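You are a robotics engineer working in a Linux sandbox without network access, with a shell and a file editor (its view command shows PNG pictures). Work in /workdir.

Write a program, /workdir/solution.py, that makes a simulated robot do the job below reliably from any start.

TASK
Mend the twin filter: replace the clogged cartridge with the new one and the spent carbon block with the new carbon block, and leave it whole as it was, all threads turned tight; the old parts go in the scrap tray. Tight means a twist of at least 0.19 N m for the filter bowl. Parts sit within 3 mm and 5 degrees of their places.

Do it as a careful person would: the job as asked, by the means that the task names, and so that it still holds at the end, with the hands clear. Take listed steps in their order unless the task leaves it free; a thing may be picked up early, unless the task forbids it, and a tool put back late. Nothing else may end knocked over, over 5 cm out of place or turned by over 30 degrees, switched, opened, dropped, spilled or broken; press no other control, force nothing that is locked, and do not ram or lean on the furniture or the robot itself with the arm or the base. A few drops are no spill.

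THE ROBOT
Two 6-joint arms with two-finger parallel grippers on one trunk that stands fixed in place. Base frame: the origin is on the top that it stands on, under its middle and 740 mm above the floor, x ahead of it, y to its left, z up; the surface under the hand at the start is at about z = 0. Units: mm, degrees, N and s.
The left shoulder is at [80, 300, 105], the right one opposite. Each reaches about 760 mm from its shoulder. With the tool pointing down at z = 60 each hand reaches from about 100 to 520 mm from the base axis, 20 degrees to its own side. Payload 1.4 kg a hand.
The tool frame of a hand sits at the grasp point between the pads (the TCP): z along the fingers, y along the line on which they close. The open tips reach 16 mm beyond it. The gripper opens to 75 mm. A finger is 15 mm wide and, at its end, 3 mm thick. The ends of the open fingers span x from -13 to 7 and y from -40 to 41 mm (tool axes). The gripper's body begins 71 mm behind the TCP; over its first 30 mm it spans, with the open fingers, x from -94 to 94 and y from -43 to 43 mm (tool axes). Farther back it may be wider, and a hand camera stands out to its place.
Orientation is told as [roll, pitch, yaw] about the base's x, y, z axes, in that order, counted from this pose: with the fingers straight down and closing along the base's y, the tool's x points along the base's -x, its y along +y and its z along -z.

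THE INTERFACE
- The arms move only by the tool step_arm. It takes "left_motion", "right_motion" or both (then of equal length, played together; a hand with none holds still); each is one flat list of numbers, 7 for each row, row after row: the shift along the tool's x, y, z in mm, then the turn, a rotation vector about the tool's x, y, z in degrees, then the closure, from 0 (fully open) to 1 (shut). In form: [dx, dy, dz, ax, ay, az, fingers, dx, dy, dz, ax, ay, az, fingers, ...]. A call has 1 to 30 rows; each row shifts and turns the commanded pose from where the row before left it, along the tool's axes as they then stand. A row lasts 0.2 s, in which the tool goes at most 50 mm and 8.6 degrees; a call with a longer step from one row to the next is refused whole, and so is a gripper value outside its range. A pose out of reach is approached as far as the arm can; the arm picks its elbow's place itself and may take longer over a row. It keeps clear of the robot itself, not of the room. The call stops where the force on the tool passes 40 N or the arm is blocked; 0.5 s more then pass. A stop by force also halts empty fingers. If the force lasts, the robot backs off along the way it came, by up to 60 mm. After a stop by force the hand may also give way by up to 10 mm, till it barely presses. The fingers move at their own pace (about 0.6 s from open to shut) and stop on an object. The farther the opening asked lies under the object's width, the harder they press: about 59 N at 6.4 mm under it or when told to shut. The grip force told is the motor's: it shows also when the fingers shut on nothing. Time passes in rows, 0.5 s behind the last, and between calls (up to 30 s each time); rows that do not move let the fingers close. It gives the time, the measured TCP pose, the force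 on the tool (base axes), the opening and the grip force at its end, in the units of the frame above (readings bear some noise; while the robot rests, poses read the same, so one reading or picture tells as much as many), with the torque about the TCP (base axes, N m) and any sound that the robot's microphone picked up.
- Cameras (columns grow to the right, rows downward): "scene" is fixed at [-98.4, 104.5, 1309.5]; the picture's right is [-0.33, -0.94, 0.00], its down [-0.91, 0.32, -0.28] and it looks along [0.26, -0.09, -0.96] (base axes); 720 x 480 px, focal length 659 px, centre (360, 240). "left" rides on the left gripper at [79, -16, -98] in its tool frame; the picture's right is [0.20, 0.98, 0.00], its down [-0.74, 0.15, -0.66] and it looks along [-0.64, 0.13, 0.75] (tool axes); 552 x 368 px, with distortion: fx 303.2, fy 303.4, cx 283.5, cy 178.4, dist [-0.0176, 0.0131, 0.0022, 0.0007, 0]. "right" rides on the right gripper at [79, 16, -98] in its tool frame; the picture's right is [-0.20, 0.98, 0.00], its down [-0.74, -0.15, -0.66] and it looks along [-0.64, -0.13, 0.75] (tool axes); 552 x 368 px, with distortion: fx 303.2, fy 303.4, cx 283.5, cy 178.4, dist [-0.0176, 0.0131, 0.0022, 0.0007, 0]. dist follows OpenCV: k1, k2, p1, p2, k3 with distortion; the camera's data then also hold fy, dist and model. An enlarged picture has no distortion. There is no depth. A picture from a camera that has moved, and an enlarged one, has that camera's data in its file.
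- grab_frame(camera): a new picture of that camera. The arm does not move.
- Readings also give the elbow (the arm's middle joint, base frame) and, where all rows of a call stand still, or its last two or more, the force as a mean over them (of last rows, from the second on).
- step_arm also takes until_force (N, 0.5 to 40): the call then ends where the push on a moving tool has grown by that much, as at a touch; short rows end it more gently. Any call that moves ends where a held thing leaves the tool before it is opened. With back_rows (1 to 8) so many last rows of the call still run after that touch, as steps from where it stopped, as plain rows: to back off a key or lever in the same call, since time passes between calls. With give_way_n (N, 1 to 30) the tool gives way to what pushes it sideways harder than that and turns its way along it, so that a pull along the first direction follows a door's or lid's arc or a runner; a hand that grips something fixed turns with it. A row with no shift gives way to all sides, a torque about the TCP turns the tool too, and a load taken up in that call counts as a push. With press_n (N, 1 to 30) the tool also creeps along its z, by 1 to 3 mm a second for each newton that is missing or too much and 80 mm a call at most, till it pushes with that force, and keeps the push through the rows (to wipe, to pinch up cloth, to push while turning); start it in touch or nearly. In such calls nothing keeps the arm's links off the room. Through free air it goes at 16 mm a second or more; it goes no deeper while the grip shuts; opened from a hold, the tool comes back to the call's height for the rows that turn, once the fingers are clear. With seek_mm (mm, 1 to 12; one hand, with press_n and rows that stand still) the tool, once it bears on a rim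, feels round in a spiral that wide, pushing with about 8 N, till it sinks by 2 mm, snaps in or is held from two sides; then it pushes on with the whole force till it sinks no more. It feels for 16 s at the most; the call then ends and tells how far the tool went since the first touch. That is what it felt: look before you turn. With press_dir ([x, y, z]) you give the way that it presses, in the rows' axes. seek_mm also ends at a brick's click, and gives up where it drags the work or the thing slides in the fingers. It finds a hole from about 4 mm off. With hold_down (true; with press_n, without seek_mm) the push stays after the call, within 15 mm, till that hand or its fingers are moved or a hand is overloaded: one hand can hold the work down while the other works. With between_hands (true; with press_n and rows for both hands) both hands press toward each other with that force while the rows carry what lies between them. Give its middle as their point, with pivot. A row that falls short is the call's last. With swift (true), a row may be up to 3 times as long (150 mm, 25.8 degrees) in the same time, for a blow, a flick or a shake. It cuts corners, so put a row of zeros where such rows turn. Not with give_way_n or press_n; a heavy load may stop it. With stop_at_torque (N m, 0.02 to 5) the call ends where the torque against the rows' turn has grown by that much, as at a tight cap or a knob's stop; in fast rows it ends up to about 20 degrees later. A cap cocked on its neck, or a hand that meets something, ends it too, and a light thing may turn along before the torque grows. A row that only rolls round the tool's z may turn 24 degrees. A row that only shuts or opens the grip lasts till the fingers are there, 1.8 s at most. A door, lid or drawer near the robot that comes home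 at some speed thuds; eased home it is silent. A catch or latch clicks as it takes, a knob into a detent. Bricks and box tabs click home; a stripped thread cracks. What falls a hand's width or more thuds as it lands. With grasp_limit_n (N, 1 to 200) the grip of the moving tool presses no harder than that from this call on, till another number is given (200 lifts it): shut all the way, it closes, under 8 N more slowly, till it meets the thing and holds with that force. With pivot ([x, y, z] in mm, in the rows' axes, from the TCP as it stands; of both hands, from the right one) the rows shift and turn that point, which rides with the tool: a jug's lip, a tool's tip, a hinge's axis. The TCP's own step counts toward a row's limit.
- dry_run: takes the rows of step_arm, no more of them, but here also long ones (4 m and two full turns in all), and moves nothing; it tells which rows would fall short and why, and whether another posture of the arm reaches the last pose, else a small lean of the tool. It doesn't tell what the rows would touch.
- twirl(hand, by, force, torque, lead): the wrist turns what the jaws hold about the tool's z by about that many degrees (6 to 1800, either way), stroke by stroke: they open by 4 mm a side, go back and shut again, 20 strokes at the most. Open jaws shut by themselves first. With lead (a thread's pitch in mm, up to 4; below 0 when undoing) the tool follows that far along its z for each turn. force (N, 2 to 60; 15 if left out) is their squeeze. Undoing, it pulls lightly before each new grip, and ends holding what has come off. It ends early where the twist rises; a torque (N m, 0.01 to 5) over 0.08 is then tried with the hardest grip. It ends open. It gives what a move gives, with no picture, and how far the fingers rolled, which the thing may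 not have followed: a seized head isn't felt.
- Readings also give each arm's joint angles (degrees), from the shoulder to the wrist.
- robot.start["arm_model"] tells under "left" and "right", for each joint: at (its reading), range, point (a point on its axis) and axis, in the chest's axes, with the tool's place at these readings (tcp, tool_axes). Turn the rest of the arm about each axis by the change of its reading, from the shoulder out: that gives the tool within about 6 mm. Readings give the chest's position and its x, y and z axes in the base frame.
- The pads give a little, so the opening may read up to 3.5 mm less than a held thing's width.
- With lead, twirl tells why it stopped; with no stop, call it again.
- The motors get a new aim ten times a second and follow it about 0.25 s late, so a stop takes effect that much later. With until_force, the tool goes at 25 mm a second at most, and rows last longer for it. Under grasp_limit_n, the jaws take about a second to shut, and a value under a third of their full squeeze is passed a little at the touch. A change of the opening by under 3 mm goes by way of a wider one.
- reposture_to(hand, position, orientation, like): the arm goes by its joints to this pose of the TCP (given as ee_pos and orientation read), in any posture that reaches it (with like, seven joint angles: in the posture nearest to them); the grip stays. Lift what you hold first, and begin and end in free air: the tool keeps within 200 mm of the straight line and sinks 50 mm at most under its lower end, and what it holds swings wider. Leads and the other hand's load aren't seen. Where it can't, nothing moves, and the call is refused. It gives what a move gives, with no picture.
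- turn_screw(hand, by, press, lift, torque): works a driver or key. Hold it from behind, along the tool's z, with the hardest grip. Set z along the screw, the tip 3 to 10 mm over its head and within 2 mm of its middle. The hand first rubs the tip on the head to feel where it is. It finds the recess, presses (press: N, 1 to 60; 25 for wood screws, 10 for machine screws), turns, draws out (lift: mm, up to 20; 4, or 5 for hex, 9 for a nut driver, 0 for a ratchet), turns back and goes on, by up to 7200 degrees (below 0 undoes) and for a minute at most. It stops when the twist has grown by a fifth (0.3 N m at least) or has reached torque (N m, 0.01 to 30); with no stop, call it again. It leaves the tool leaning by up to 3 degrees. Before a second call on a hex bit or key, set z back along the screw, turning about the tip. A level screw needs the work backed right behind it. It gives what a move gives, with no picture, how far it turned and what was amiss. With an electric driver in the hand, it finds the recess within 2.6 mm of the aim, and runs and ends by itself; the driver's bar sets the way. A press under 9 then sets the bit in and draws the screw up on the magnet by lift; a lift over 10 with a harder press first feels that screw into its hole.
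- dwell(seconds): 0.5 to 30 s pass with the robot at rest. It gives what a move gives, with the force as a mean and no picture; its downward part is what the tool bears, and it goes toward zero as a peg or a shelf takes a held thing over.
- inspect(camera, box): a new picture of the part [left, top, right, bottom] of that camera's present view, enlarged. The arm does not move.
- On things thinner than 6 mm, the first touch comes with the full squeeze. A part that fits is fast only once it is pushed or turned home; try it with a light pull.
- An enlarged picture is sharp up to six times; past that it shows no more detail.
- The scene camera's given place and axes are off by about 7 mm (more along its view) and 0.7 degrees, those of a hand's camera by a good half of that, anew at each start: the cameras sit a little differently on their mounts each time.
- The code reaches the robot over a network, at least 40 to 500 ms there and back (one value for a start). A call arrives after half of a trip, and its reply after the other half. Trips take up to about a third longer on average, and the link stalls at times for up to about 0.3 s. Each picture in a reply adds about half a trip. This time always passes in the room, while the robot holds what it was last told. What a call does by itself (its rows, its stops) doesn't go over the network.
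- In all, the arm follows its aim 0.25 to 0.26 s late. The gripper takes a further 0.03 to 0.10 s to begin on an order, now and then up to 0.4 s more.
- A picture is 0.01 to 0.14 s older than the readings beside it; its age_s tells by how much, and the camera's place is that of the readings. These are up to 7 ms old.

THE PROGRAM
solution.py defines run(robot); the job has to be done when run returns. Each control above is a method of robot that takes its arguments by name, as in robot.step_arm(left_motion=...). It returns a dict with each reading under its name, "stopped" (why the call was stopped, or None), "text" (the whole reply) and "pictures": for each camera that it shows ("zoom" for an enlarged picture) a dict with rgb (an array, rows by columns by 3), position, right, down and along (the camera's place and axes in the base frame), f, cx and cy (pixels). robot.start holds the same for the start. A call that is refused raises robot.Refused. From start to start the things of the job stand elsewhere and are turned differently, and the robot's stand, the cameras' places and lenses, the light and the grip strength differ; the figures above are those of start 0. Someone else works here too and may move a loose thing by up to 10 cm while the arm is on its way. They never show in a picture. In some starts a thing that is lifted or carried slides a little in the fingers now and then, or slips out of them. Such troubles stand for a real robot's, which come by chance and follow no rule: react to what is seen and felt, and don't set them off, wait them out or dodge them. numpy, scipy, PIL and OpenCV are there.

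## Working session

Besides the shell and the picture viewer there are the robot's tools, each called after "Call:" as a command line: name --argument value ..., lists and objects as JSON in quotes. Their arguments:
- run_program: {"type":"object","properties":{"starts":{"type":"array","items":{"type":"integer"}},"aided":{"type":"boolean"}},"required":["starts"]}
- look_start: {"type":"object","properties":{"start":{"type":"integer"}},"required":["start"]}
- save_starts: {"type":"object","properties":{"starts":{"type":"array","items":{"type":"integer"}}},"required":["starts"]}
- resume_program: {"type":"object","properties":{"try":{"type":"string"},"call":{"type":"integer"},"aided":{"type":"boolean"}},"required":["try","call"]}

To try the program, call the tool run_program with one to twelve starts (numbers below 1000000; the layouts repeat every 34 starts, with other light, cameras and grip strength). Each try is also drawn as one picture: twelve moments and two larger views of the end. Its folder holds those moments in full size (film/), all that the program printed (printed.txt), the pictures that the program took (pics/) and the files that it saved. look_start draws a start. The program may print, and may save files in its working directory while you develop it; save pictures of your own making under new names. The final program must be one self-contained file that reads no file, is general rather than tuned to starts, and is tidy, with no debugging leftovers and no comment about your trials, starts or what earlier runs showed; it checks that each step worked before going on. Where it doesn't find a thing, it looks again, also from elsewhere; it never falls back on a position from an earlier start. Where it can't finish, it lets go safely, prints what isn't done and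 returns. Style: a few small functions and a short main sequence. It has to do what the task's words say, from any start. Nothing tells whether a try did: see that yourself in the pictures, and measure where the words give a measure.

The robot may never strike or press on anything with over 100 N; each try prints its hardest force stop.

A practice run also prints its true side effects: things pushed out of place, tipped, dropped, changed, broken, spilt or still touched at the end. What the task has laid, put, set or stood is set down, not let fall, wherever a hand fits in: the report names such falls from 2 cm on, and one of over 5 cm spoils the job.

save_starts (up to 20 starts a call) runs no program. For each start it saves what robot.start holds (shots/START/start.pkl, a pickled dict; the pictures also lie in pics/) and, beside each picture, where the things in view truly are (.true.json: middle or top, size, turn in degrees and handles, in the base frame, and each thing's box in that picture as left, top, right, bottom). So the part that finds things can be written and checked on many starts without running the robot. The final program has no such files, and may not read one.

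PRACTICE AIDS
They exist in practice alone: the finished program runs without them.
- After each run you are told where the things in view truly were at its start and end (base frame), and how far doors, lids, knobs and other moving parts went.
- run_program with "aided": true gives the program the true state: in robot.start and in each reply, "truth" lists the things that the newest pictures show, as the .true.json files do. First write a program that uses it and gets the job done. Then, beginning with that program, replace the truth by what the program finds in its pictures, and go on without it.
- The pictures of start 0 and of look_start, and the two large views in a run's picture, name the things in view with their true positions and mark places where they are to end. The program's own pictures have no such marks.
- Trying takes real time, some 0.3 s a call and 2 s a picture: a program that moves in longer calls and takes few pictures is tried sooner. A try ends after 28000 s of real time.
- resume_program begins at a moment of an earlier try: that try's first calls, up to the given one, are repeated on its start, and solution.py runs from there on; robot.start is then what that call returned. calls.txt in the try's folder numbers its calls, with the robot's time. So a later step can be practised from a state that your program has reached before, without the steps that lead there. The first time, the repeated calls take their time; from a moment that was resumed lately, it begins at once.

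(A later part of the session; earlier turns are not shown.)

View /workdir/m0.png

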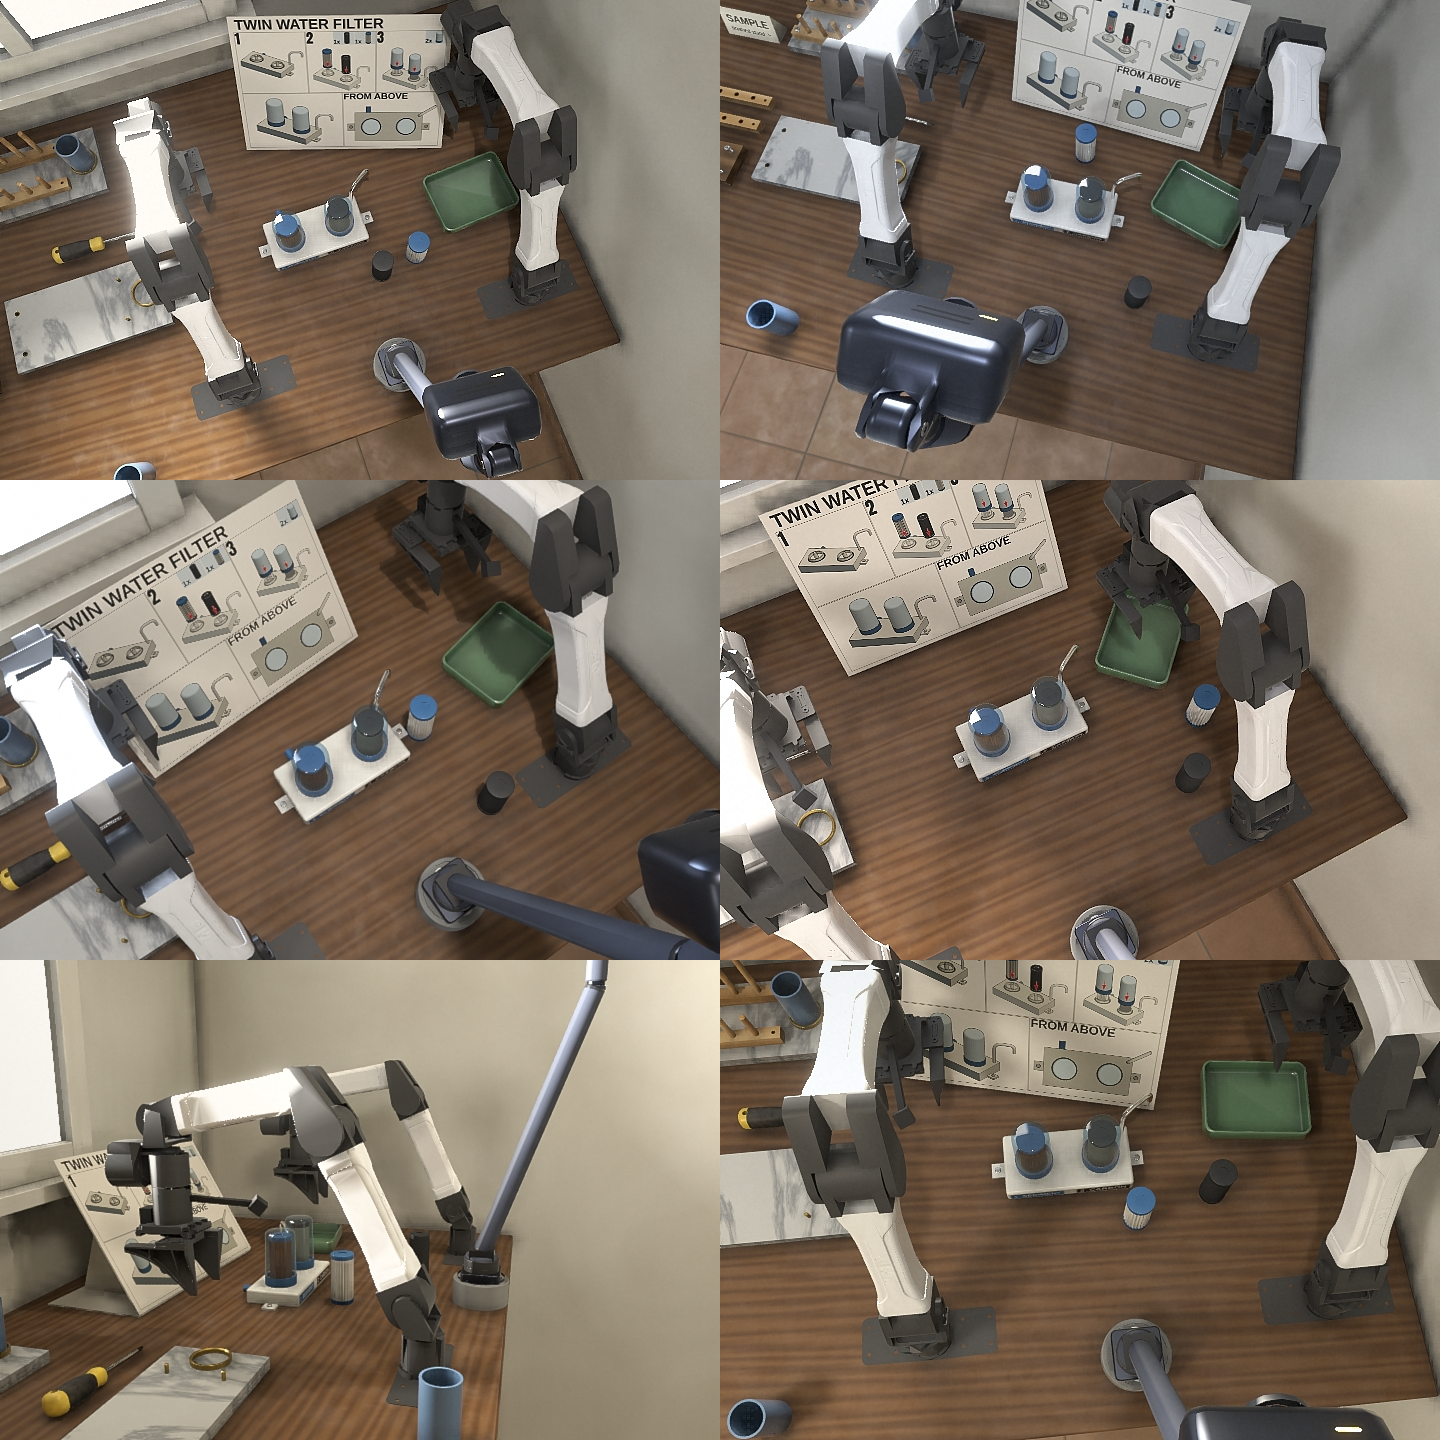

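```bash
cd /workdir; cat > tab.py <<'E'
import json,glob,pickle,os
import numpy as np
for s in range(34):
    f=f'shots/{s}/pics/000_scene.true.json'
    if not os.path.exists(f): continue
    t=json.load(open(f))['things']
    for c in('left','right'): t+=json.load(open(f.replace('scene',c)))['things']
    d=pickle.load(open(f'shots/{s}/start.pkl','rb'))
    g={}
    for x in t:
        if 'centre' in x: g.setdefault(x['name'],[int(v) for v in x['centre'][:2]]+[int(x['yaw'])])
    print(s,'cam',d['pictures']['scene']['position'].astype(int),'old',g.get('clogged cartridge'),'nc',g.get('new cartridge',[0]*3)[:2],'nb',g.get('new carbon block',[0]*3)[:2],'tray',g.get('scrap tray'),'leaf',g.get('twin filter leaflet'), set(g)-{'clogged cartridge','new cartridge','new carbon block','scrap tray','twin filter leaflet','filter bowl','spent carbon block','cross screwdriver','bare marble slab','finished plate stand'})
E
python3 tab.py
```

```text
0 cam [ -98  104 1309] old [310, 122, -90] nc [203, -111] nb [190, -32] tray [288, -263, -86] leaf [565, -76, -108] set()
1 cam [-144  -96 1006] old [260, 72, -90] nc [392, 7] nb [111, -155] tray [329, -244, 72] leaf [564, -24, -94] set()
2 cam [ -68  201 1017] old [260, 72, -90] nc [245, -122] nb [81, -141] tray [279, -315, -77] leaf [527, 80, -85] set()
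3 cam [  -7   60 1063] old [360, 22, -90] nc [256, -311] nb [163, -240] tray [426, -293, -44] leaf [678, -13, -91] set()
4 cam [ -53 1165  440] old [360, 72, -90] nc [244, 65] nb [130, -107] tray [418, -279, -83] leaf [642, 11, -94] {'cutlery beaker'}
5 cam [ -66   86 1005] old [310, 122, -90] nc [211, -29] nb [242, -154] tray [387, -245, -97] leaf [534, 102, -104] set()
6 cam [  39  -11 1102] old [360, 122, -90] nc [246, -15] nb [119, -162] tray [395, -255, -42] leaf [592, 87, -91] set()
7 cam [-34 -88 965] old [260, 122, -90] nc [344, 15] nb [148, -36] tray [301, -148, 177] leaf [563, 61, -88] set()
8 cam [-102 1101  486] old [310, 122, -90] nc [440, 38] nb [0, 0] tray [392, -211, -88] leaf [619, 74, -86] set()
9 cam [ 78 172 986] old [360, 122, -90] nc [245, 110] nb [230, 19] tray [352, -239, -93] leaf [582, -14, -100] set()
10 cam [ 66 842 336] old [310, 122, -90] nc [215, 3] nb [0, 0] tray [386, -164, 71] leaf [603, -9, -90] set()
11 cam [   3  -14 1021] old [310, 122, -90] nc [387, 27] nb [109, -16] tray [320, -160, -117] leaf [548, 1, -90] set()
12 cam [-254  143 1315] old [310, 72, -90] nc [161, -196] nb [256, -273] tray [410, -216, -94] leaf [606, -141, -89] set()
13 cam [-891 1105  677] old [260, 122, -90] nc [141, 126] nb [123, -64] tray [256, -276, 41] leaf [522, 23, -93] set()
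14 cam [-729  728  446] old [260, 122, -90] nc [315, -123] nb [158, -117] tray [282, -263, -106] leaf [533, -37, -86] set()
16 cam [ 132  225 1021] old [360, 22, -90] nc [185, -171] nb [293, -212] tray [356, -357, -70] leaf [628, -133, -103] set()
17 cam [-625  753  458] old [310, 122, -90] nc [145, -82] nb [203, 18] tray [287, -196, 170] leaf [569, 104, -73] set()
18 cam [-1010  1539   944] old [260, 72, -90] nc [183, -211] nb [365, 73] tray [365, -197, -86] leaf [562, -21, -91] set()
19 cam [-431  509  421] old [310, 122, -90] nc [192, 111] nb [188, -108] tray [407, -238, -96] leaf [588, 127, -78] set()
20 cam [-87 -20 626] old [360, 122, -90] nc [304, -296] nb [316, -175] tray [467, -221, -92] leaf [570, 104, -94] set()
21 cam [-119 -111  998] old [360, 122, -90] nc [204, -116] nb [201, -196] tray [427, -234, -88] leaf [543, 114, -93] set()
22 cam [-16 265 950] old [260, 72, -90] nc [85, -26] nb [328, -192] tray [162, -150, 2] leaf [557, -33, -97] set()
23 cam [-56   3 962] old [310, 122, -90] nc [447, 56] nb [180, 0] tray [388, -161, -97] leaf [630, -46, -89] set()
24 cam [-330  645  423] old [310, 122, -90] nc [118, -156] nb [157, 16] tray [394, -183, -97] leaf [609, 57, -86] set()
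25 cam [-110   17  998] old [310, 72, -90] nc [178, -15] nb [112, -166] tray [327, -295, -89] leaf [621, -50, -88] {'rail screw'}
26 cam [-1032  1201  1273] old [310, 122, -90] nc [233, -26] nb [421, 17] tray [303, -264, 1] leaf [599, -12, -84] set()
27 cam [ 99 827 406] old [310, 122, -90] nc [402, -83] nb [182, -190] tray [398, -252, -99] leaf [599, 60, -93] set()
28 cam [-580 2500  878] old [360, 72, -90] nc [138, -159] nb [106, -78] tray [373, -197, -167] leaf [627, -4, -99] {'cutlery beaker'}
29 cam [  60   64 1016] old [360, 22, -90] nc [253, -329] nb [228, -111] tray [428, -238, 166] leaf [666, -111, -90] set()
30 cam [ 67 809 395] old [310, 122, -90] nc [150, 56] nb [308, -84] tray [339, -218, -88] leaf [576, 63, -105] set()
31 cam [   7   61 1016] old [310, 122, -90] nc [252, -341] nb [102, -100] tray [353, -155, -90] leaf [572, -17, -84] set()
32 cam [-311 1421  637] old [360, 122, -90] nc [251, -158] nb [0, 0] tray [422, -232, -73] leaf [647, 48, -83] set()
33 cam [  51  -69 1004] old [360, 72, -90] nc [159, -221] nb [253, 23] tray [333, -196, -88] leaf [560, 19, -86] {'cutlery beaker'}
```

View /workdir/m2.png

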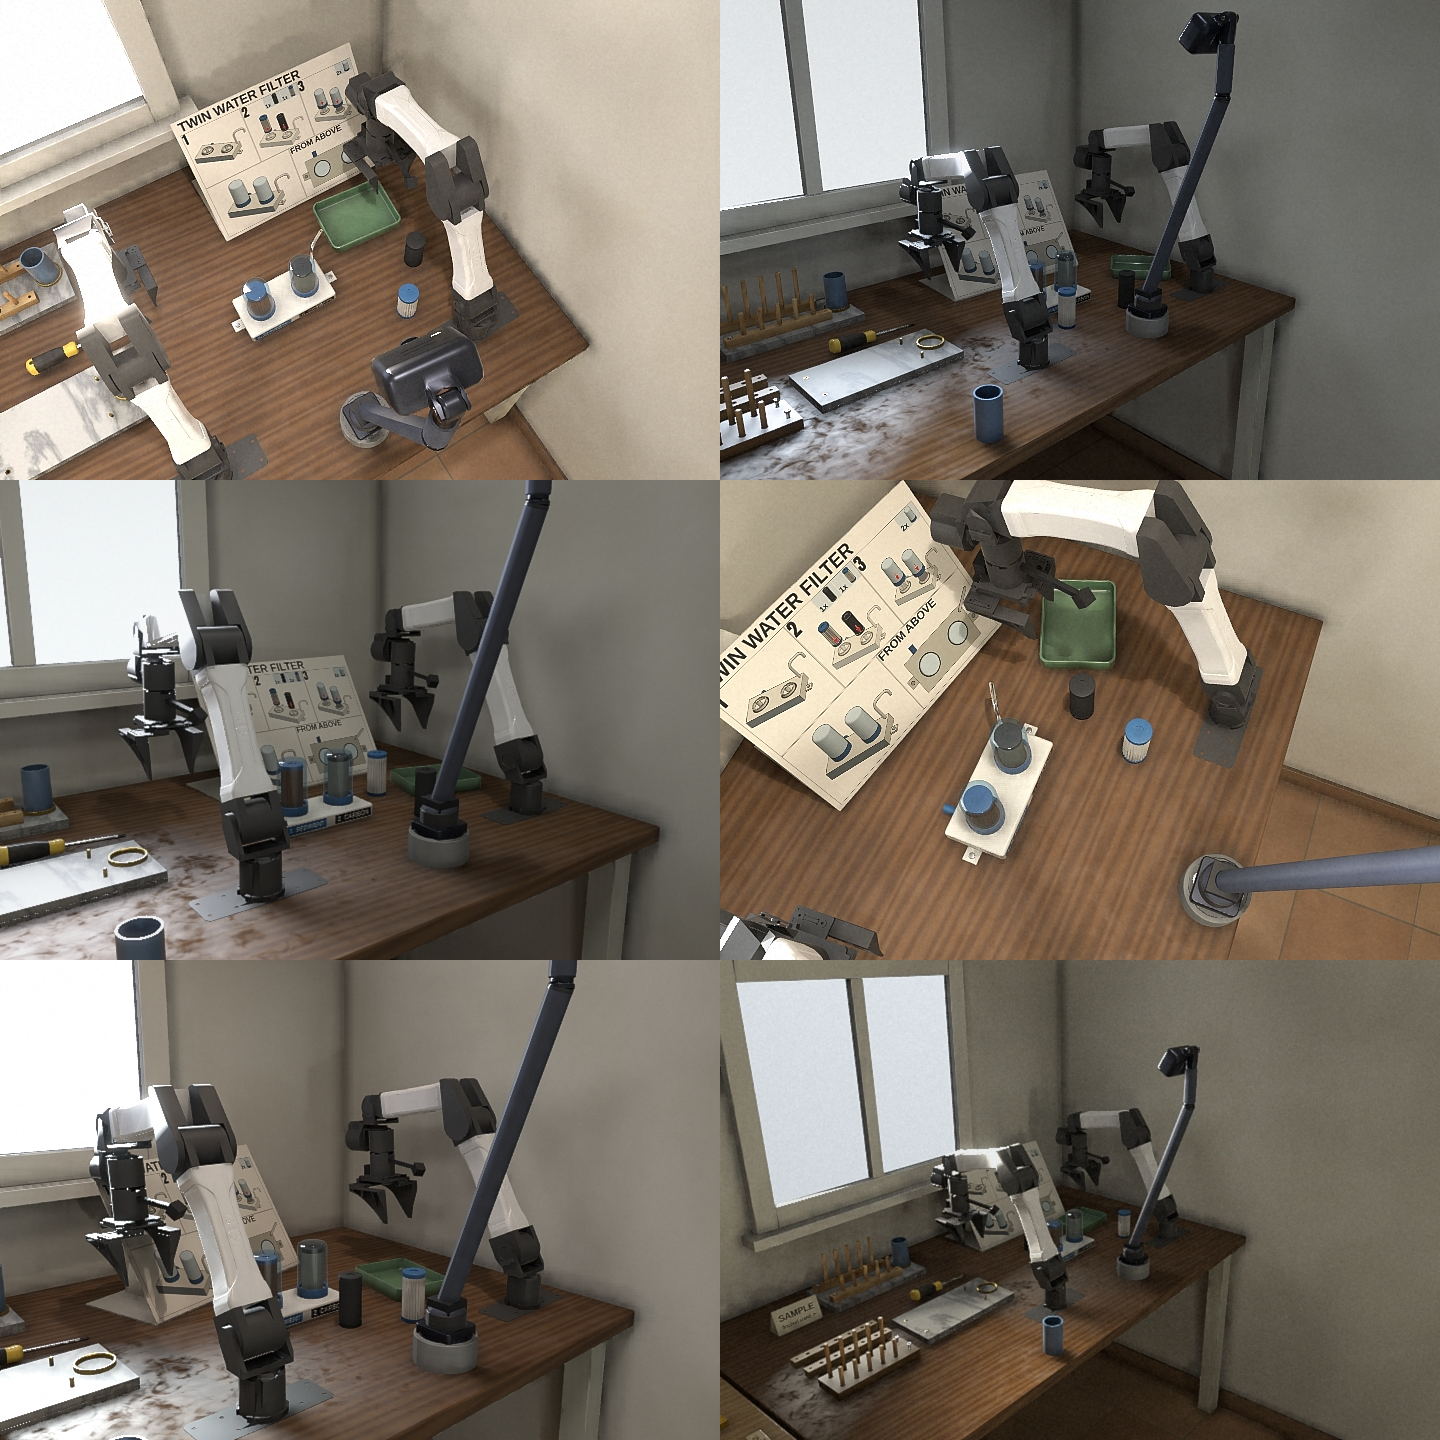

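```bash
cd /workdir; mkdir -p dev; cat > dev/kin.py <<'E'
import numpy as np, pickle
from scipy.spatial.transform import Rotation as Ro
from scipy.optimize import least_squares
R0=np.diag([-1.,1,-1])
def ori(rpy): return Ro.from_euler('xyz',rpy,degrees=True).as_matrix()@R0
class Arm:
    def __init__(s,m,chest):
        s.idx=[0,1,3,4,5,6]
        s.at=np.array(m['at'])[s.idx]; s.rng=np.array(m['range'])[s.idx]
        s.pt=np.array(m['point'])[s.idx]+chest; s.ax=np.array(m['axis'])[s.idx]
        s.ax/=np.linalg.norm(s.ax,axis=1)[:,None]
        s.tcp=np.array(m['tcp'])+chest; s.R=Ro.from_matrix(np.array(m['tool_axes']).T).as_matrix()
    def fk(s,q):
        R=np.eye(3);t=np.zeros(3)
        for p,a,d in zip(s.pt,s.ax,np.radians(np.array(q)-s.at)):
            r=Ro.from_rotvec(a*d).as_matrix()
            t=t+R@(p-r@p);R=R@r
        return R@s.tcp+t,R@s.R
    def ik(s,p,R,q0=None):
        def f(q):
            a,B=s.fk(q)
            return np.r_[a-p,200*Ro.from_matrix(B@R.T).as_rotvec()]
        r=least_squares(f,s.at if q0 is None else q0)
        return r.x,np.linalg.norm(r.fun)
def load(n=0):
    d=pickle.load(open(f'/workdir/shots/{n}/start.pkl','rb'))
    return {h:Arm(d['arm_model'][h],np.array(d['chest position'])) for h in('left','right')}
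if __name__=='__main__':
    A=load()['right']
    np.set_printoptions(precision=1,suppress=True,linewidth=200)
    for z in (30,70,110,150,190,210,230,250,280):
        print('z',z,end=': ')
        for r in (100,150,200,250,300,350,400,450,500,540):
            q,e=A.ik(np.array([60+r,-300,z]),ori([0,0,0]))
            print(f'{r}:({q[1]:.0f},{q[2]:.0f},{q[3]:.0f}{"!" if e>1 else ""})',end=' ')
        print()
E
python3 dev/kin.py
cat > solution.py <<'E'
import numpy as np
from scipy.spatial.transform import Rotation as Ro
R0=np.diag([-1.,1,-1])
def ori(rpy): return Ro.from_euler('xyz',rpy,degrees=True).as_matrix()@R0
def run(robot):
    r=robot.inspect(camera='scene',box=[220,10,460,160])
    print(r['text'], r.keys())
    r=robot.inspect(camera='scene',box=[250,160,440,290])
    s=robot.start
    for k in range(3):
        r=robot.step_arm(right_motion=[0,0,0,0,0,0,0]*2)
        print(r['right_ee_pos'],r['right_orientation'],r['time_s'],list(r['pictures']))
    r=robot.step_arm(right_motion=[10,0,-10,0,0,0,0]*10)
    print(r['text'])
    for k in range(3):
        r=robot.step_arm(right_motion=[0,0,0,0,0,0,0]*2)
        print(r['right_ee_pos'],r['right_orientation'],r['time_s'],list(r['pictures']))
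    for k in range(5):
        r=robot.step_arm(right_motion=[1,0,0,0,0,0,0]*2)
        print(r['right_ee_pos'],r['right_orientation'],r['time_s'],list(r['pictures']))
    r=robot.step_arm(right_motion=[10,20,0,0,0,0,0]*10)
    print(r['text'])
    r=robot.step_arm(right_motion=[0,0,0,0,0,-6,0]*5)
    print(r['text'])
    r=robot.grab_frame(camera='right')
    print(r['text'], r.keys())
    r=robot.dry_run(right_motion=[0,0,-300,0,0,0,0])
    print(r['text'], r.keys())
E
```

```text
z 30: 100:(-27,147,60) 150:(-13,138,55) 200:(-2,129,53) 250:(9,117,54) 300:(19,104,57) 350:(30,89,61) 400:(41,70,69) 450:(58,41,82) 500:(72,14,90!) 540:(72,14,84!) 
z 70: 100:(-29,138,70) 150:(-16,131,65) 200:(-5,122,63) 250:(6,111,63) 300:(17,98,65) 350:(28,82,70) 400:(41,62,77) 450:(67,14,100) 500:(67,14,92!) 540:(68,14,86!) 
z 110: 100:(-29,130,79) 150:(-17,123,75) 200:(-6,114,72) 250:(5,103,72) 300:(16,90,74) 350:(28,74,79) 400:(42,51,87) 450:(62,14,102!) 500:(63,14,94!) 540:(64,14,88!) 
z 150: 100:(-28,120,88) 150:(-17,113,84) 200:(-6,105,81) 250:(5,94,81) 300:(16,80,83) 350:(29,62,89) 400:(48,30,102) 450:(57,14,103!) 500:(59,14,96!) 540:(60,14,90!) 
z 190: 100:(-25,109,96) 150:(-15,103,92) 200:(-4,94,90) 250:(6,83,91) 300:(18,68,93) 350:(33,46,101) 400:(52,14,112!) 450:(53,14,105!) 500:(55,14,97!) 540:(56,14,90!) 
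z 210: 100:(-24,103,100) 150:(-14,97,97) 200:(-3,88,95) 250:(8,77,96) 300:(20,61,99) 350:(38,33,109) 400:(49,14,113!) 450:(51,14,105!) 500:(53,14,97!) 540:(54,14,91!) 
z 230: 100:(-22,97,105) 150:(-12,91,101) 200:(-2,82,100) 250:(10,69,101) 300:(23,52,105) 350:(45,14,120!) 400:(47,14,113!) 450:(49,14,105!) 500:(51,14,97!) 540:(52,14,91!) 
z 250: 100:(-20,91,109) 150:(-10,84,106) 200:(1,74,105) 250:(12,61,107) 300:(28,39,113) 350:(43,14,120!) 400:(45,14,113!) 450:(47,14,105!) 500:(49,14,97!) 540:(50,14,91!) 
z 280: 100:(-15,80,116) 150:(-6,72,113) 200:(5,62,113) 250:(18,45,117) 300:(37,14,128!) 350:(40,14,121!) 400:(42,14,113!) 450:(44,14,105!) 500:(46,14,97!) 540:(48,14,91!) 
```

Call:
run_program --starts '[0]' --aided true

```text
start 0: the program ran to its end; ended at 23 s after 18 calls; force stops 0; side effects: none; picture: runs/003_start0/film.png
truly, at the start (base frame, mm): new cartridge middle [203.0, -111.0, 46.0], turned 134.0 degrees; new carbon block middle [190.0, -32.0, 46.0], turned -96.0 degrees; filter bowl middle [310.0, 122.0, 80.0], turned -90.0 degrees; filter bowl middle [310.0, 18.0, 80.0], turned -90.0 degrees; clogged cartridge middle [310.0, 122.0, 74.0], turned -90.0 degrees; spent carbon block middle [310.0, 18.0, 74.0], turned -90.0 degrees; scrap top [288.0, -263.0, 4.0], turned -86.0 degrees; scrap tray middle [288.0, -263.0, 15.0], turned -86.0 degrees; cross screwdriver middle [435.0, 490.0, 15.0], turned -90.0 degrees; twin filter leaflet middle [565.0, -76.0, 133.0], turned -108.0 degrees; bare marble slab middle [300.0, 550.0, 16.0], turned -90.0 degrees; finished plate stand middle [620.0, 610.0, 64.0], turned -90.0 degrees
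truly, at the end (base frame, mm): new cartridge middle [203.0, -111.0, 46.0], turned 134.0 degrees; new carbon block middle [190.0, -32.0, 46.0], turned -96.0 degrees; filter bowl middle [310.0, 122.0, 80.0], turned -90.0 degrees; filter bowl middle [310.0, 18.0, 80.0], turned -90.0 degrees; clogged cartridge middle [310.0, 122.0, 74.0], turned -90.0 degrees; spent carbon block middle [310.0, 18.0, 74.0], turned -90.0 degrees; scrap top [288.0, -263.0, 4.0], turned -86.0 degrees; scrap tray middle [288.0, -263.0, 15.0], turned -86.0 degrees; cross screwdriver middle [435.0, 490.0, 15.0], turned -90.0 degrees; bare marble slab middle [300.0, 550.0, 16.0], turned -90.0 degrees; twin filter leaflet middle [565.0, -76.0, 133.0], turned -108.0 degrees; finished plate stand middle [620.0, 610.0, 64.0], turned -90.0 degrees
[161.0, -300.0, 356.0]
right hand out of reach, approached as far as the arm can: row 5 (row 5: joint 4 at its end (1 is at the shoulder); short by 12.0 mm and 0.0 degrees)
right joints allow a turn about the tool's z of: [120.0, -120.0]
chest position: [-0.0, 0.0, 105.1]
chest axes: [[1.0, 0.0, 0.0], [0.0, 1.0, 0.0], [0.0, 0.0, 1.0]]
[358.5, -297.4, 159.8] [0.2, 1.8, -0.2] 8.1 []
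[358.5, -297.4, 159.8] [0.2, 1.8, -0.2] 9.3 []
[358.5, -297.4, 159.8] [0.2, 1.8, -0.2] 10.6 []
[355.9, -297.5, 160.0] [0.2, 1.8, -0.1] 11.8 []
[354.0, -297.0, 159.9] [0.2, 1.9, -0.1] 13.1 []
[351.6, -297.0, 160.0] [0.2, 2.1, -0.1] 14.3 []
[349.2, -297.0, 160.4] [0.2, 2.1, -0.1] 15.6 []
[346.8, -297.0, 159.9] [0.2, 2.1, -0.1] 16.8 []
time_s: 19.7
left_ee_pos: [398.3, 296.5, 103.7]
left_orientation: [-0.2, 1.1, 0.0]
left_force: [0.2, -0.3, -0.3]
left_ft_torque: [0.01, 0.0, 0.0]
left_finger_gap: 75.0
left_grasp_force: 0.0
left_joint angles: [0.4, 25.8, 0.0, 77.9, 77.5, 89.8, 0.4]
left_elbow: [194.9, 298.9, 343.0]
right_ee_pos: [248.4, -99.0, 164.8]
right_orientation: [0.1, 1.5, -0.1]
right_force: [-0.6, -1.0, -0.6]
right_ft_torque: [0.03, -0.01, 0.02]
right_finger_gap: 75.0
right_grasp_force: 0.0
right_joint angles: [40.3, 9.2, 0.0, 85.8, 86.0, 89.0, 40.4]
right_elbow: [107.9, -260.1, 366.1]
right joints allow a turn about the tool's z of: [70.0, -170.0]
chest position: [-0.0, 0.0, 105.1]
chest axes: [[1.0, 0.0, 0.0], [0.0, 1.0, 0.0], [0.0, 0.0, 1.0]]
time_s: 21.5
left_ee_pos: [398.3, 296.5, 103.7]
left_orientation: [-0.2, 1.1, 0.0]
left_force: [-0.1, 0.1, 0.2]
left_ft_torque: [0.03, 0.02, 0.03]
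left_finger_gap: 75.0
left_grasp_force: 0.1
left_joint angles: [0.4, 25.8, 0.0, 77.9, 77.5, 89.8, 0.4]
left_elbow: [194.9, 298.9, 343.0]
right_ee_pos: [247.3, -98.5, 164.6]
right_orientation: [1.0, 1.3, 29.5]
right_force: [0.2, -0.8, -1.2]
right_ft_torque: [0.02, 0.0, 0.01]
right_finger_gap: 75.0
right_grasp_force: 0.0
right_joint angles: [44.0, 11.5, 0.0, 83.1, 86.4, 88.7, 14.6]
right_elbow: [112.2, -250.0, 363.9]
right joints allow a turn about the tool's z of: [100.0, -140.0]
chest position: [-0.0, 0.0, 105.1]
chest axes: [[1.0, 0.0, 0.0], [0.0, 1.0, 0.0], [0.0, 0.0, 1.0]]
taken dict_keys(['stopped', 'text', 'taken', 'truth', 'pictures'])
right hand would fall short: row 1 (row 1: joint 4 at its end (1 is at the shoulder); short by 294.0 mm and 0.0 degrees; no clear posture reaches the last pose from here) dict_keys(['stopped', 'text', 'right hand would fall short', 'truth', 'pictures'])
```

```bash
cd /workdir; ls -R runs/003_start0 | head -40; head -c 1500 runs/003_start0/printed.txt; cat runs/003_start0/calls.txt | cut -c1-200
```

```text
runs/003_start0:
calls.txt
film
film.png
pics
printed.txt
solution.py

runs/003_start0/film:
00_0s.png
01_0s.png
02_7s.png
03_7s.png
04_7s.png
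05_13s.png
06_13s.png
07_20s.png
08_20s.png
09_20s.png
10_23s.png
11_23s.png

runs/003_start0/pics:
000_left.json
000_left.png
000_right.json
000_right.png
000_scene.json
000_scene.png
001_zoom.json
001_zoom.png
002_zoom.json
002_zoom.png
020_right.json
020_right.png
3.00 times; it has an f, cx and cy of its own dict_keys(['stopped', 'text', '3.00 times; it has an f, cx and cy of its own', 'truth', 'pictures'])
[398.2, -296.9, 118.7] [0.2, 1.7, -0.2] 2.3 []
[398.2, -296.9, 118.7] [0.2, 1.7, -0.2] 3.5 []
[398.2, -296.9, 118.7] [0.2, 1.7, -0.2] 4.9 []
time_s: 6.8
left_ee_pos: [398.3, 296.5, 103.7]
left_orientation: [-0.2, 1.1, 0.0]
left_force: [-0.1, -0.1, 0.3]
left_ft_torque: [-0.01, 0.03, -0.03]
left_finger_gap: 75.0
left_grasp_force: 0.0
left_joint angles: [0.4, 25.8, 0.0, 77.9, 77.5, 89.8, 0.4]
left_elbow: [194.9, 298.9, 343.0]
right_ee_pos: [358.4, -297.7, 159.9]
right_orientation: [0.2, 1.8, -0.2]
right_force: [0.5, 0.4, 0.5]
right_ft_torque: [0.01, -0.02, -0.02]
right_finger_gap: 75.0
right_grasp_force: 0.1
right_joint angles: [0.3, 17.9, 0.0, 76.2, 87.7, 89.8, 0.4]
right_elbow: [161.0, -300.0, 356.0]
right hand out of reach, approached as far as the arm can: row 5 (row 5: joint 4 at its end (1 is at the shoulder); short by 12.0 mm and 0.0 degrees)
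right joints allow a turn about the tool's z of: [120.0, -120.0]
chest position: [-0.0, 0.0, 105.1]
chest axes: [[1.0, 0.0, 0.0], [0.0, 1.0, 0.0], [0.0, 0.0, 1.0]]
[358.5, -297.4, 159.8] [0.2, 1.8, -0.2] 8.1 []
[358.5, -297.4, 159.8] [0.2, 1.8, -0.2] 9.3 []
[358.5, -297.4, 159.8] [0.2, 1.8, -0.2] 10.6 []
[355.9, -297.5, 160.0] [0.2, 1.8, -0.1] 11.8 []
[354.0, -297.0, 159.9] [0.2, 1.9, -0.1] 13.1 []
[351.6, -297.0, 160.0] [0.2, 2.1, -0.1] 14.3 []
[349.2, -297.0, 160.4] [0.2, 2.1, -0.1] 15.61 0.2 s inspect
2 0.7 s inspect
3 2.3 s step_arm
4 3.5 s step_arm
5 4.9 s step_arm
6 6.8 s step_arm
7 8.1 s step_arm
8 9.3 s step_arm
9 10.6 s step_arm
10 11.8 s step_arm
11 13.1 s step_arm
12 14.3 s step_arm
13 15.6 s step_arm
14 16.8 s step_arm
15 19.7 s step_arm
16 21.5 s step_arm
17 21.9 s grab_frame
18 22.4 s dry_run
```

View /workdir/runs/003_start0/pics/001_zoom.png

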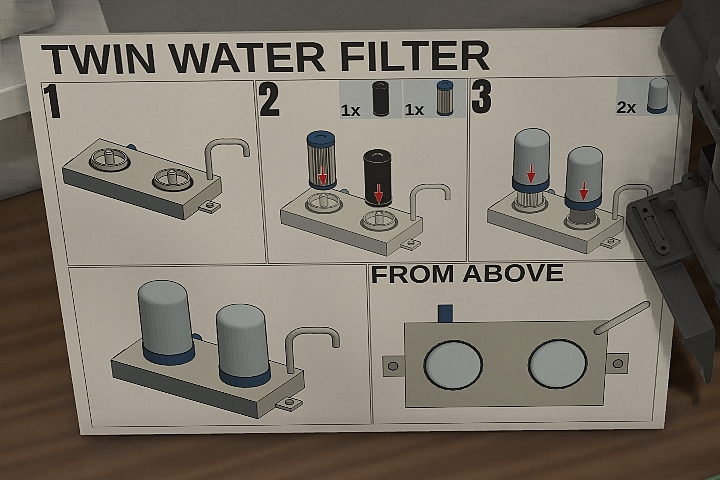

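View /workdir/runs/003_start0/pics/002_zoom.png

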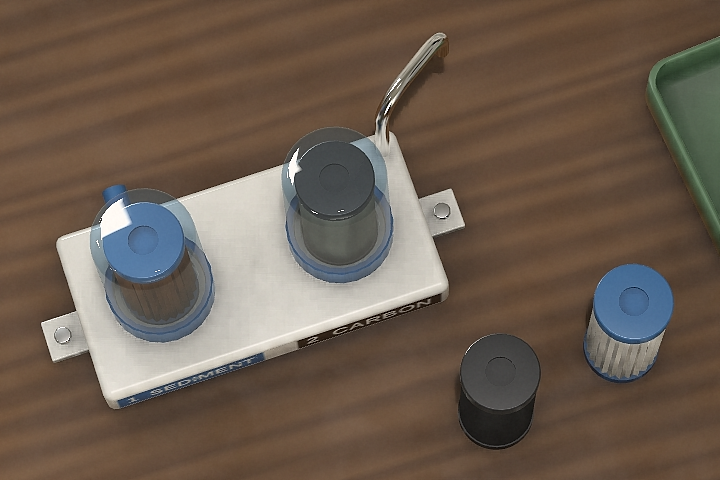

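View /workdir/runs/003_start0/pics/020_right.png

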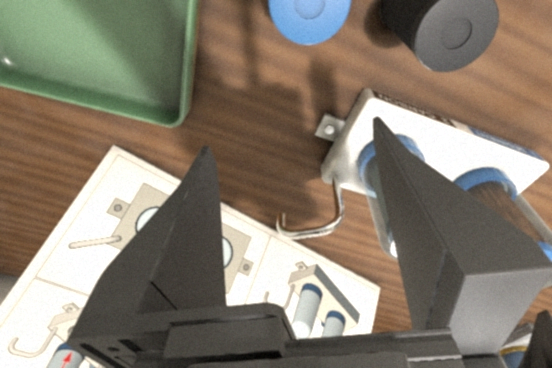

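```bash
cd /workdir; cat > dev/lib0.py <<'E'
import numpy as np, pickle
from scipy.spatial.transform import Rotation as Ro
np.set_printoptions(precision=1,suppress=True,linewidth=200)
R0=np.diag([-1.,1,-1])
def ori(rpy): return Ro.from_euler('xyz',rpy,degrees=True).as_matrix()@R0
def rpy(R): return Ro.from_matrix(R@R0).as_euler('xyz',degrees=True)
class Bot:
    def __init__(s,robot):
        s.r=robot; s.last=dict(robot.start); s.log=[]; s.grip={'left':0,'right':0}
    def call(s,name,**k):
        r=getattr(s.r,name)(**k)
        s.last.update({a:b for a,b in r.items() if a.startswith(('left_','right_','time'))})
        s.log.append((name,k,r,dict(s.last)))
        return r
    def pose(s,h): return np.array(s.last[h+'_ee_pos']),ori(s.last[h+'_orientation'])
    def rows(s,h,p,R,v=30,w=7):
        p0,Ra=s.pose(h); rv=Ro.from_matrix(Ra.T@R).as_rotvec()
        n=int(max(1,np.ceil(np.linalg.norm(p-p0)/v),np.ceil(np.degrees(np.linalg.norm(rv))/w)))
        out=[]
        for i in range(n):
            Ri=Ra@Ro.from_rotvec(rv*i/n).as_matrix()
            out+=[*(Ri.T@(p-p0)/n),*np.degrees(rv/n),s.grip[h]]
        return [float(x) for x in out]
    def go(s,h,p,R,v=30,w=7,fix=0,quiet=False,**k):
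        p=np.array(p,float)
        for i in range(1+fix):
            r=s.call('step_arm',**{h+'_motion':s.rows(h,p,R,v,w)},**k)
            a,B=s.pose(h)
            if not quiet: print(h,'go',p,rpy(R),'err',a-p,Ro.from_matrix(B@R.T).as_rotvec(degrees=True),'F',r[h+'_force'],r[h+'_ft_torque'],'q',r[h+'_joint angles'],r['stopped'] or '','REACH' if 'out of reach' in r['text'] else '')
        return r
    def pic(s,c): return s.call('grab_frame',camera=c)
    def zoom(s,c,box): return s.call('inspect',camera=c,box=[float(x) for x in box])
    def save(s): pickle.dump((s.r.start,s.log),open('log.pkl','wb'))
def thing(truth,name): return [t for t in truth if t['name']==name]
def lookpose(h,target,yaw,tilt,z,roll=0):
    "tool pose whose camera looks at target"
    R=Ro.from_euler('z',yaw,degrees=True).as_matrix()@ori([roll,-tilt,0])
    sg=1 if h=='right' else -1
    c=R@np.array([79,16*sg,-98.]); a=R@np.array([-.64,-.13*sg,.75]); dn=R@np.array([-.74,-.15*sg,-.66])
    a=a-0.3*dn
    t=(target[2]-(z+c[2]))/a[2]
    return np.array(target)-a*t-c,R
E
cat > dev/e1.py <<'E'
def run(robot):
    b=Bot(robot)
    print(type(robot.start['truth']), str(robot.start['truth'])[:300])
    b.zoom('scene',[380,0,560,150])
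    rng=np.random.default_rng(0)
    T=np.array([310,70,30.])
    for h,sg in(('left',1),('right',-1)):
        home=b.pose(h)
        b.go(h,[330,sg*290,200],ori([0,-20,0]))
        az=np.degrees(np.arctan2(T[1]-sg*300,T[0]-60))
        for i in range(14):
            yaw=az+rng.uniform(-50,50); tilt=rng.uniform(8,25); z=rng.uniform(175,215)
            p,R=lookpose(h,T,yaw,0,z)
            d=p[:2]-[60,sg*300]; d/=np.linalg.norm(d)
            R=Ro.from_rotvec(np.radians(tilt)*np.array([d[1],-d[0],0])).as_matrix()@R
            p[:2]-=d*tilt*3
            b.go(h,p,R,fix=i%2)
            b.pic(h)
        b.zoom(h,[138,0,414,184])
        b.go(h,[330,sg*290,200],ori([0,-20,0]))
    b.save()
E
cat dev/lib0.py dev/e1.py > solution.py
```

```text
(no output)
```

Call:
run_program --starts '[0]' --aided true

```text
start 0: the program ran to its end; ended at 96 s after 77 calls; force stops 0; side effects: none; picture: runs/004_start0/film.png
truly, at the start (base frame, mm): new cartridge middle [203.0, -111.0, 46.0], turned 134.0 degrees; new carbon block middle [190.0, -32.0, 46.0], turned -96.0 degrees; filter bowl middle [310.0, 122.0, 80.0], turned -90.0 degrees; filter bowl middle [310.0, 18.0, 80.0], turned -90.0 degrees; clogged cartridge middle [310.0, 122.0, 74.0], turned -90.0 degrees; spent carbon block middle [310.0, 18.0, 74.0], turned -90.0 degrees; scrap top [288.0, -263.0, 4.0], turned -86.0 degrees; scrap tray middle [288.0, -263.0, 15.0], turned -86.0 degrees; cross screwdriver middle [435.0, 490.0, 15.0], turned -90.0 degrees; twin filter leaflet middle [565.0, -76.0, 133.0], turned -108.0 degrees; bare marble slab middle [300.0, 550.0, 16.0], turned -90.0 degrees; finished plate stand middle [620.0, 610.0, 64.0], turned -90.0 degrees
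truly, at the end (base frame, mm): new cartridge middle [203.0, -111.0, 46.0], turned 134.0 degrees; new carbon block middle [190.0, -32.0, 46.0], turned -96.0 degrees; filter bowl middle [310.0, 122.0, 80.0], turned -90.0 degrees; filter bowl middle [310.0, 18.0, 80.0], turned -90.0 degrees; clogged cartridge middle [310.0, 122.0, 74.0], turned -90.0 degrees; spent carbon block middle [310.0, 18.0, 74.0], turned -90.0 degrees; scrap top [288.0, -263.0, 4.0], turned -86.0 degrees; scrap tray middle [288.0, -263.0, 15.0], turned -86.0 degrees; cross screwdriver middle [435.0, 490.0, 15.0], turned -90.0 degrees; bare marble slab middle [300.0, 550.0, 16.0], turned -90.0 degrees; twin filter leaflet middle [565.0, -76.0, 133.0], turned -108.0 degrees
.8 -0.1 -0.1] F [1.8, 2.1, 0.8] [0.0, 0.05, -0.05] q [58.3, 25.1, 0.0, 61.6, 82.0, 91.2, -27.4]  
right go [281.1  12.3 177.1] [ -6.2 -10.2  86.1] err [ 0.9  0.  -0.9] [-0.2 -0.2  0. ] F [0.6, 1.0, 0.5] [0.0, 0.0, -0.02] q [58.1, 24.7, 0.0, 61.9, 81.6, 91.0, -27.7]  
right go [266.7  23.9 178.6] [  2.2 -11.2  46.2] err [-1.4 -0.5  3.3] [ 0.7 -0.1  0.6] F [0.8, 0.8, 1.1] [-0.04, 0.0, 0.03] q [56.2, 26.6, 0.0, 57.5, 83.9, 89.4, 9.4]  
right go [263.3   5.  201.9] [ -1.8 -13.   64.2] err [ 1.7  2.  -2.6] [-0.1  0.4 -0.6] F [-0.4, 0.6, 0.1] [0.03, 0.03, -0.02] q [57.0, 23.5, 0.0, 57.8, 85.9, 90.1, -6.3]  
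right go [263.3   5.  201.9] [ -1.8 -13.   64.2] err [ 0.1 -1.  -0.1] [-0.2  0.1  0. ] F [2.1, 4.2, 1.6] [0.01, 0.0, -0.02] q [57.1, 22.7, 0.0, 58.3, 86.1, 90.2, -6.9]  
right go [238.8  -0.6 189.6] [ 13.7 -19.9  23.5] err [-1.8  1.1  0.6] [ 0.  -0.3  0.7] F [-1.2, -1.9, -1.6] [0.0, -0.02, 0.03] q [55.2, 4.1, 0.0, 86.8, 65.0, 88.4, 28.9]  
right go [237.4  17.1 212.1] [ 13.3 -13.3  15. ] err [ 0.8 -3.   1. ] [ 0.1 -0.2 -0.4] F [-1.0, -2.5, -2.7] [0.06, -0.02, 0.01] q [55.3, 12.7, 0.0, 70.5, 77.9, 88.5, 39.5]  
right go [237.4  17.1 212.1] [ 13.3 -13.3  15. ] err [-0.3 -0.8  0.4] [ 0.3  0.  -0.1] F [-0.1, -0.5, -0.7] [-0.04, 0.01, -0.01] q [55.5, 13.1, 0.0, 70.3, 77.8, 88.1, 39.4]  
right go [241.4 -14.8 195. ] [  3.4 -24.   49.3] err [ 1.7  1.2 -1.1] [-0.2  0.4 -0.1] F [0.6, 1.9, 2.2] [-0.07, 0.02, -0.03] q [56.2, 4.0, 0.0, 85.3, 66.8, 89.3, 6.5]  
right go [243.3  -5.2 214.8] [  3.2 -18.3  48. ] err [-0.7 -0.7  1.2] [ 0.3 -0.6  0.4] F [-1.8, -2.2, -2.0] [0.03, 0.02, 0.01] q [57.1, 12.0, 0.0, 69.9, 79.0, 89.8, 8.2]  
right go [243.3  -5.2 214.8] [  3.2 -18.3  48. ] err [-0.5  0.8  0.3] [-0.1 -0.   0.2] F [-1.5, -2.5, -2.8] [0.03, 0.03, 0.04] q [57.1, 12.8, 0.0, 69.0, 79.7, 89.7, 8.5]  
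right go [280.7 -10.1 205.3] [-11.9 -10.5 101.9] err [-0.2 -0.2 -0.7] [-0.1  0.5 -0.7] F [-1.6, -1.4, -1.2] [-0.02, -0.01, -0.05] q [58.0, 16.1, 0.0, 67.8, 80.7, 91.2, -42.4]  
right go [251.6  -2.7 206.4] [  0.5 -17.   55.6] err [-1.1  1.  -1.4] [-0.5 -0.3  0.7] F [1.0, 3.0, 2.0] [0.0, 0.03, -0.02] q [57.5, 15.6, 0.0, 67.7, 80.1, 90.3, 0.9]  
right go [251.6  -2.7 206.4] [  0.5 -17.   55.6] err [ 0.9 -0.9 -0. ] [ 0.1 -0.2  0.1] F [0.6, 0.4, 1.2] [0.02, -0.02, -0.01] q [56.8, 15.1, 0.0, 68.1, 79.7, 89.9, 1.1]  
right go [ 330. -290.  200.] [  0. -20.   0.] err [-2.6  0.   0.1] [ 0.1 -0.1 -0.3] F [-1.7, -0.5, -1.7] [0.01, -0.06, 0.03] q [2.2, -7.5, 0.0, 94.2, 73.3, 90.8, 2.3]
```

```bash
cd /workdir; head -c 1300 runs/004_start0/printed.txt; ls runs/004_start0 runs/004_start0/pics | tr '\n' ' '; cat > dev/mont.py <<'E'
import sys
from PIL import Image, ImageDraw
out,cols,sc=sys.argv[1],int(sys.argv[2]),float(sys.argv[3]); fs=sys.argv[4:]
ims=[Image.open(f).convert('RGB') for f in fs]
w=int(max(i.width for i in ims)*sc);h=int(max(i.height for i in ims)*sc)
M=Image.new('RGB',(w*cols,h*((len(ims)+cols-1)//cols)))
for k,(i,f) in enumerate(zip(ims,fs)):
    s=min(w/i.width,h/i.height); i=i.resize((int(i.width*s),int(i.height*s)),Image.LANCZOS)
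    ImageDraw.Draw(i).text((3,3),f.split('/')[-1][:-4],fill=(255,255,0))
    M.paste(i,((k%cols)*w,(k//cols)*h))
M.save(out)
E
python3 dev/mont.py t.png 3 0.8 $(ls runs/004_start0/pics/*_left.png | sed -n 2,7p) $(ls runs/004_start0/pics/*_zoom.png)
```

```text
<class 'list'> [{'name': 'new cartridge', 'centre': [203.0, -111.0, 46.0], 'size': [42.0, 42.0, 92.0], 'yaw': 134.0, 'tilt': 0, 'foot_top_z': [0.0, 92.0]}, {'name': 'new carbon block', 'centre': [190.0, -32.0, 46.0], 'size': [42.0, 42.0, 92.0], 'yaw': -96.0, 'tilt': 0, 'foot_top_z': [0.0, 92.0]}, {'name': 'filter 
left go [330. 290. 200.] [  0. -20.   0.] err [-1.1  0.4  0.1] [-0.2  0.2  0.2] F [0.8, 0.2, 0.5] [0.04, 0.03, -0.01] q [2.1, -7.0, 0.0, 93.7, 73.5, 90.6, 2.2]  
left go [255.1 105.4 176.6] [ -3.5 -12.1 -28.5] err [ 1.5  0.5 -1.6] [ 0.3 -0.4 -0.1] F [-0.7, 1.0, -0.7] [-0.04, -0.05, -0.01] q [42.4, -0.5, 0.0, 92.8, 75.0, 89.9, 13.4]  
left go [249.8 154.3 211.5] [ 17.8 -12.8 -93. ] err [-0.3  0.2  0.9] [0.2 0.  0.2] F [0.3, -0.3, 0.6] [0.0, 0.02, 0.01] q [47.6, -17.2, 0.0, 100.5, 75.3, 93.9, -43.9]  
left go [249.8 154.3 211.5] [ 17.8 -12.8 -93. ] err [-0.8 -0.3 -0.1] [-0.1  0.3 -0.1] F [-0.1, -0.2, 0.6] [-0.01, 0.03, 0.03] q [47.5, -17.3, 0.0, 100.8, 75.2, 93.4, -44.2]  
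left go [230.9 127.  196.7] [ -4.9 -19.8 -31.1] err [ 0.1 -0.1  1. ] [-0.1 -0.4 -0.4] F [-0.1, -0.9, 0.9] [0.03, 0.03, -0.01] q [42.9, -13.6, 0.0, 99.8, 73.0, 89.2, 10.6]  
left go [237.  111.6 175.1] [-16.5 -14.5   3. ] err [ 0.1 -0.1 -0.8] [ 0.1  0.2 -0.2] F [0.2, -1.3, 0.0] [0.01, 0.0, -0.03] q [38.5runs/004_start0: calls.txt film film.png log.pkl pics printed.txt solution.py  runs/004_start0/pics: 000_left.json 000_left.png 000_right.json 000_right.png 000_scene.json 000_scene.png 001_zoom.json 001_zoom.png 004_left.json 004_left.png 008_left.json 008_left.png 010_left.json 010_left.png 014_left.json 014_left.png 016_left.json 016_left.png 020_left.json 020_left.png 022_left.json 022_left.png 026_left.json 026_left.png 028_left.json 028_left.png 032_left.json 032_left.png 034_left.json 034_left.png 038_left.json 038_left.png 040_left.json 040_left.png 044_left.json 044_left.png 045_zoom.json 045_zoom.png 050_right.json 050_right.png 054_right.json 054_right.png 056_right.json 056_right.png 060_right.json 060_right.png 062_right.json 062_right.png 066_right.json 066_right.png 068_right.json 068_right.png 072_right.json 072_right.png 074_right.json 074_right.png 078_right.json 078_right.png 080_right.json 080_right.png 084_right.json 084_right.png 086_right.json 086_right.png 090_right.json 090_right.png 091_zoom.json 091_zoom.png 
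```

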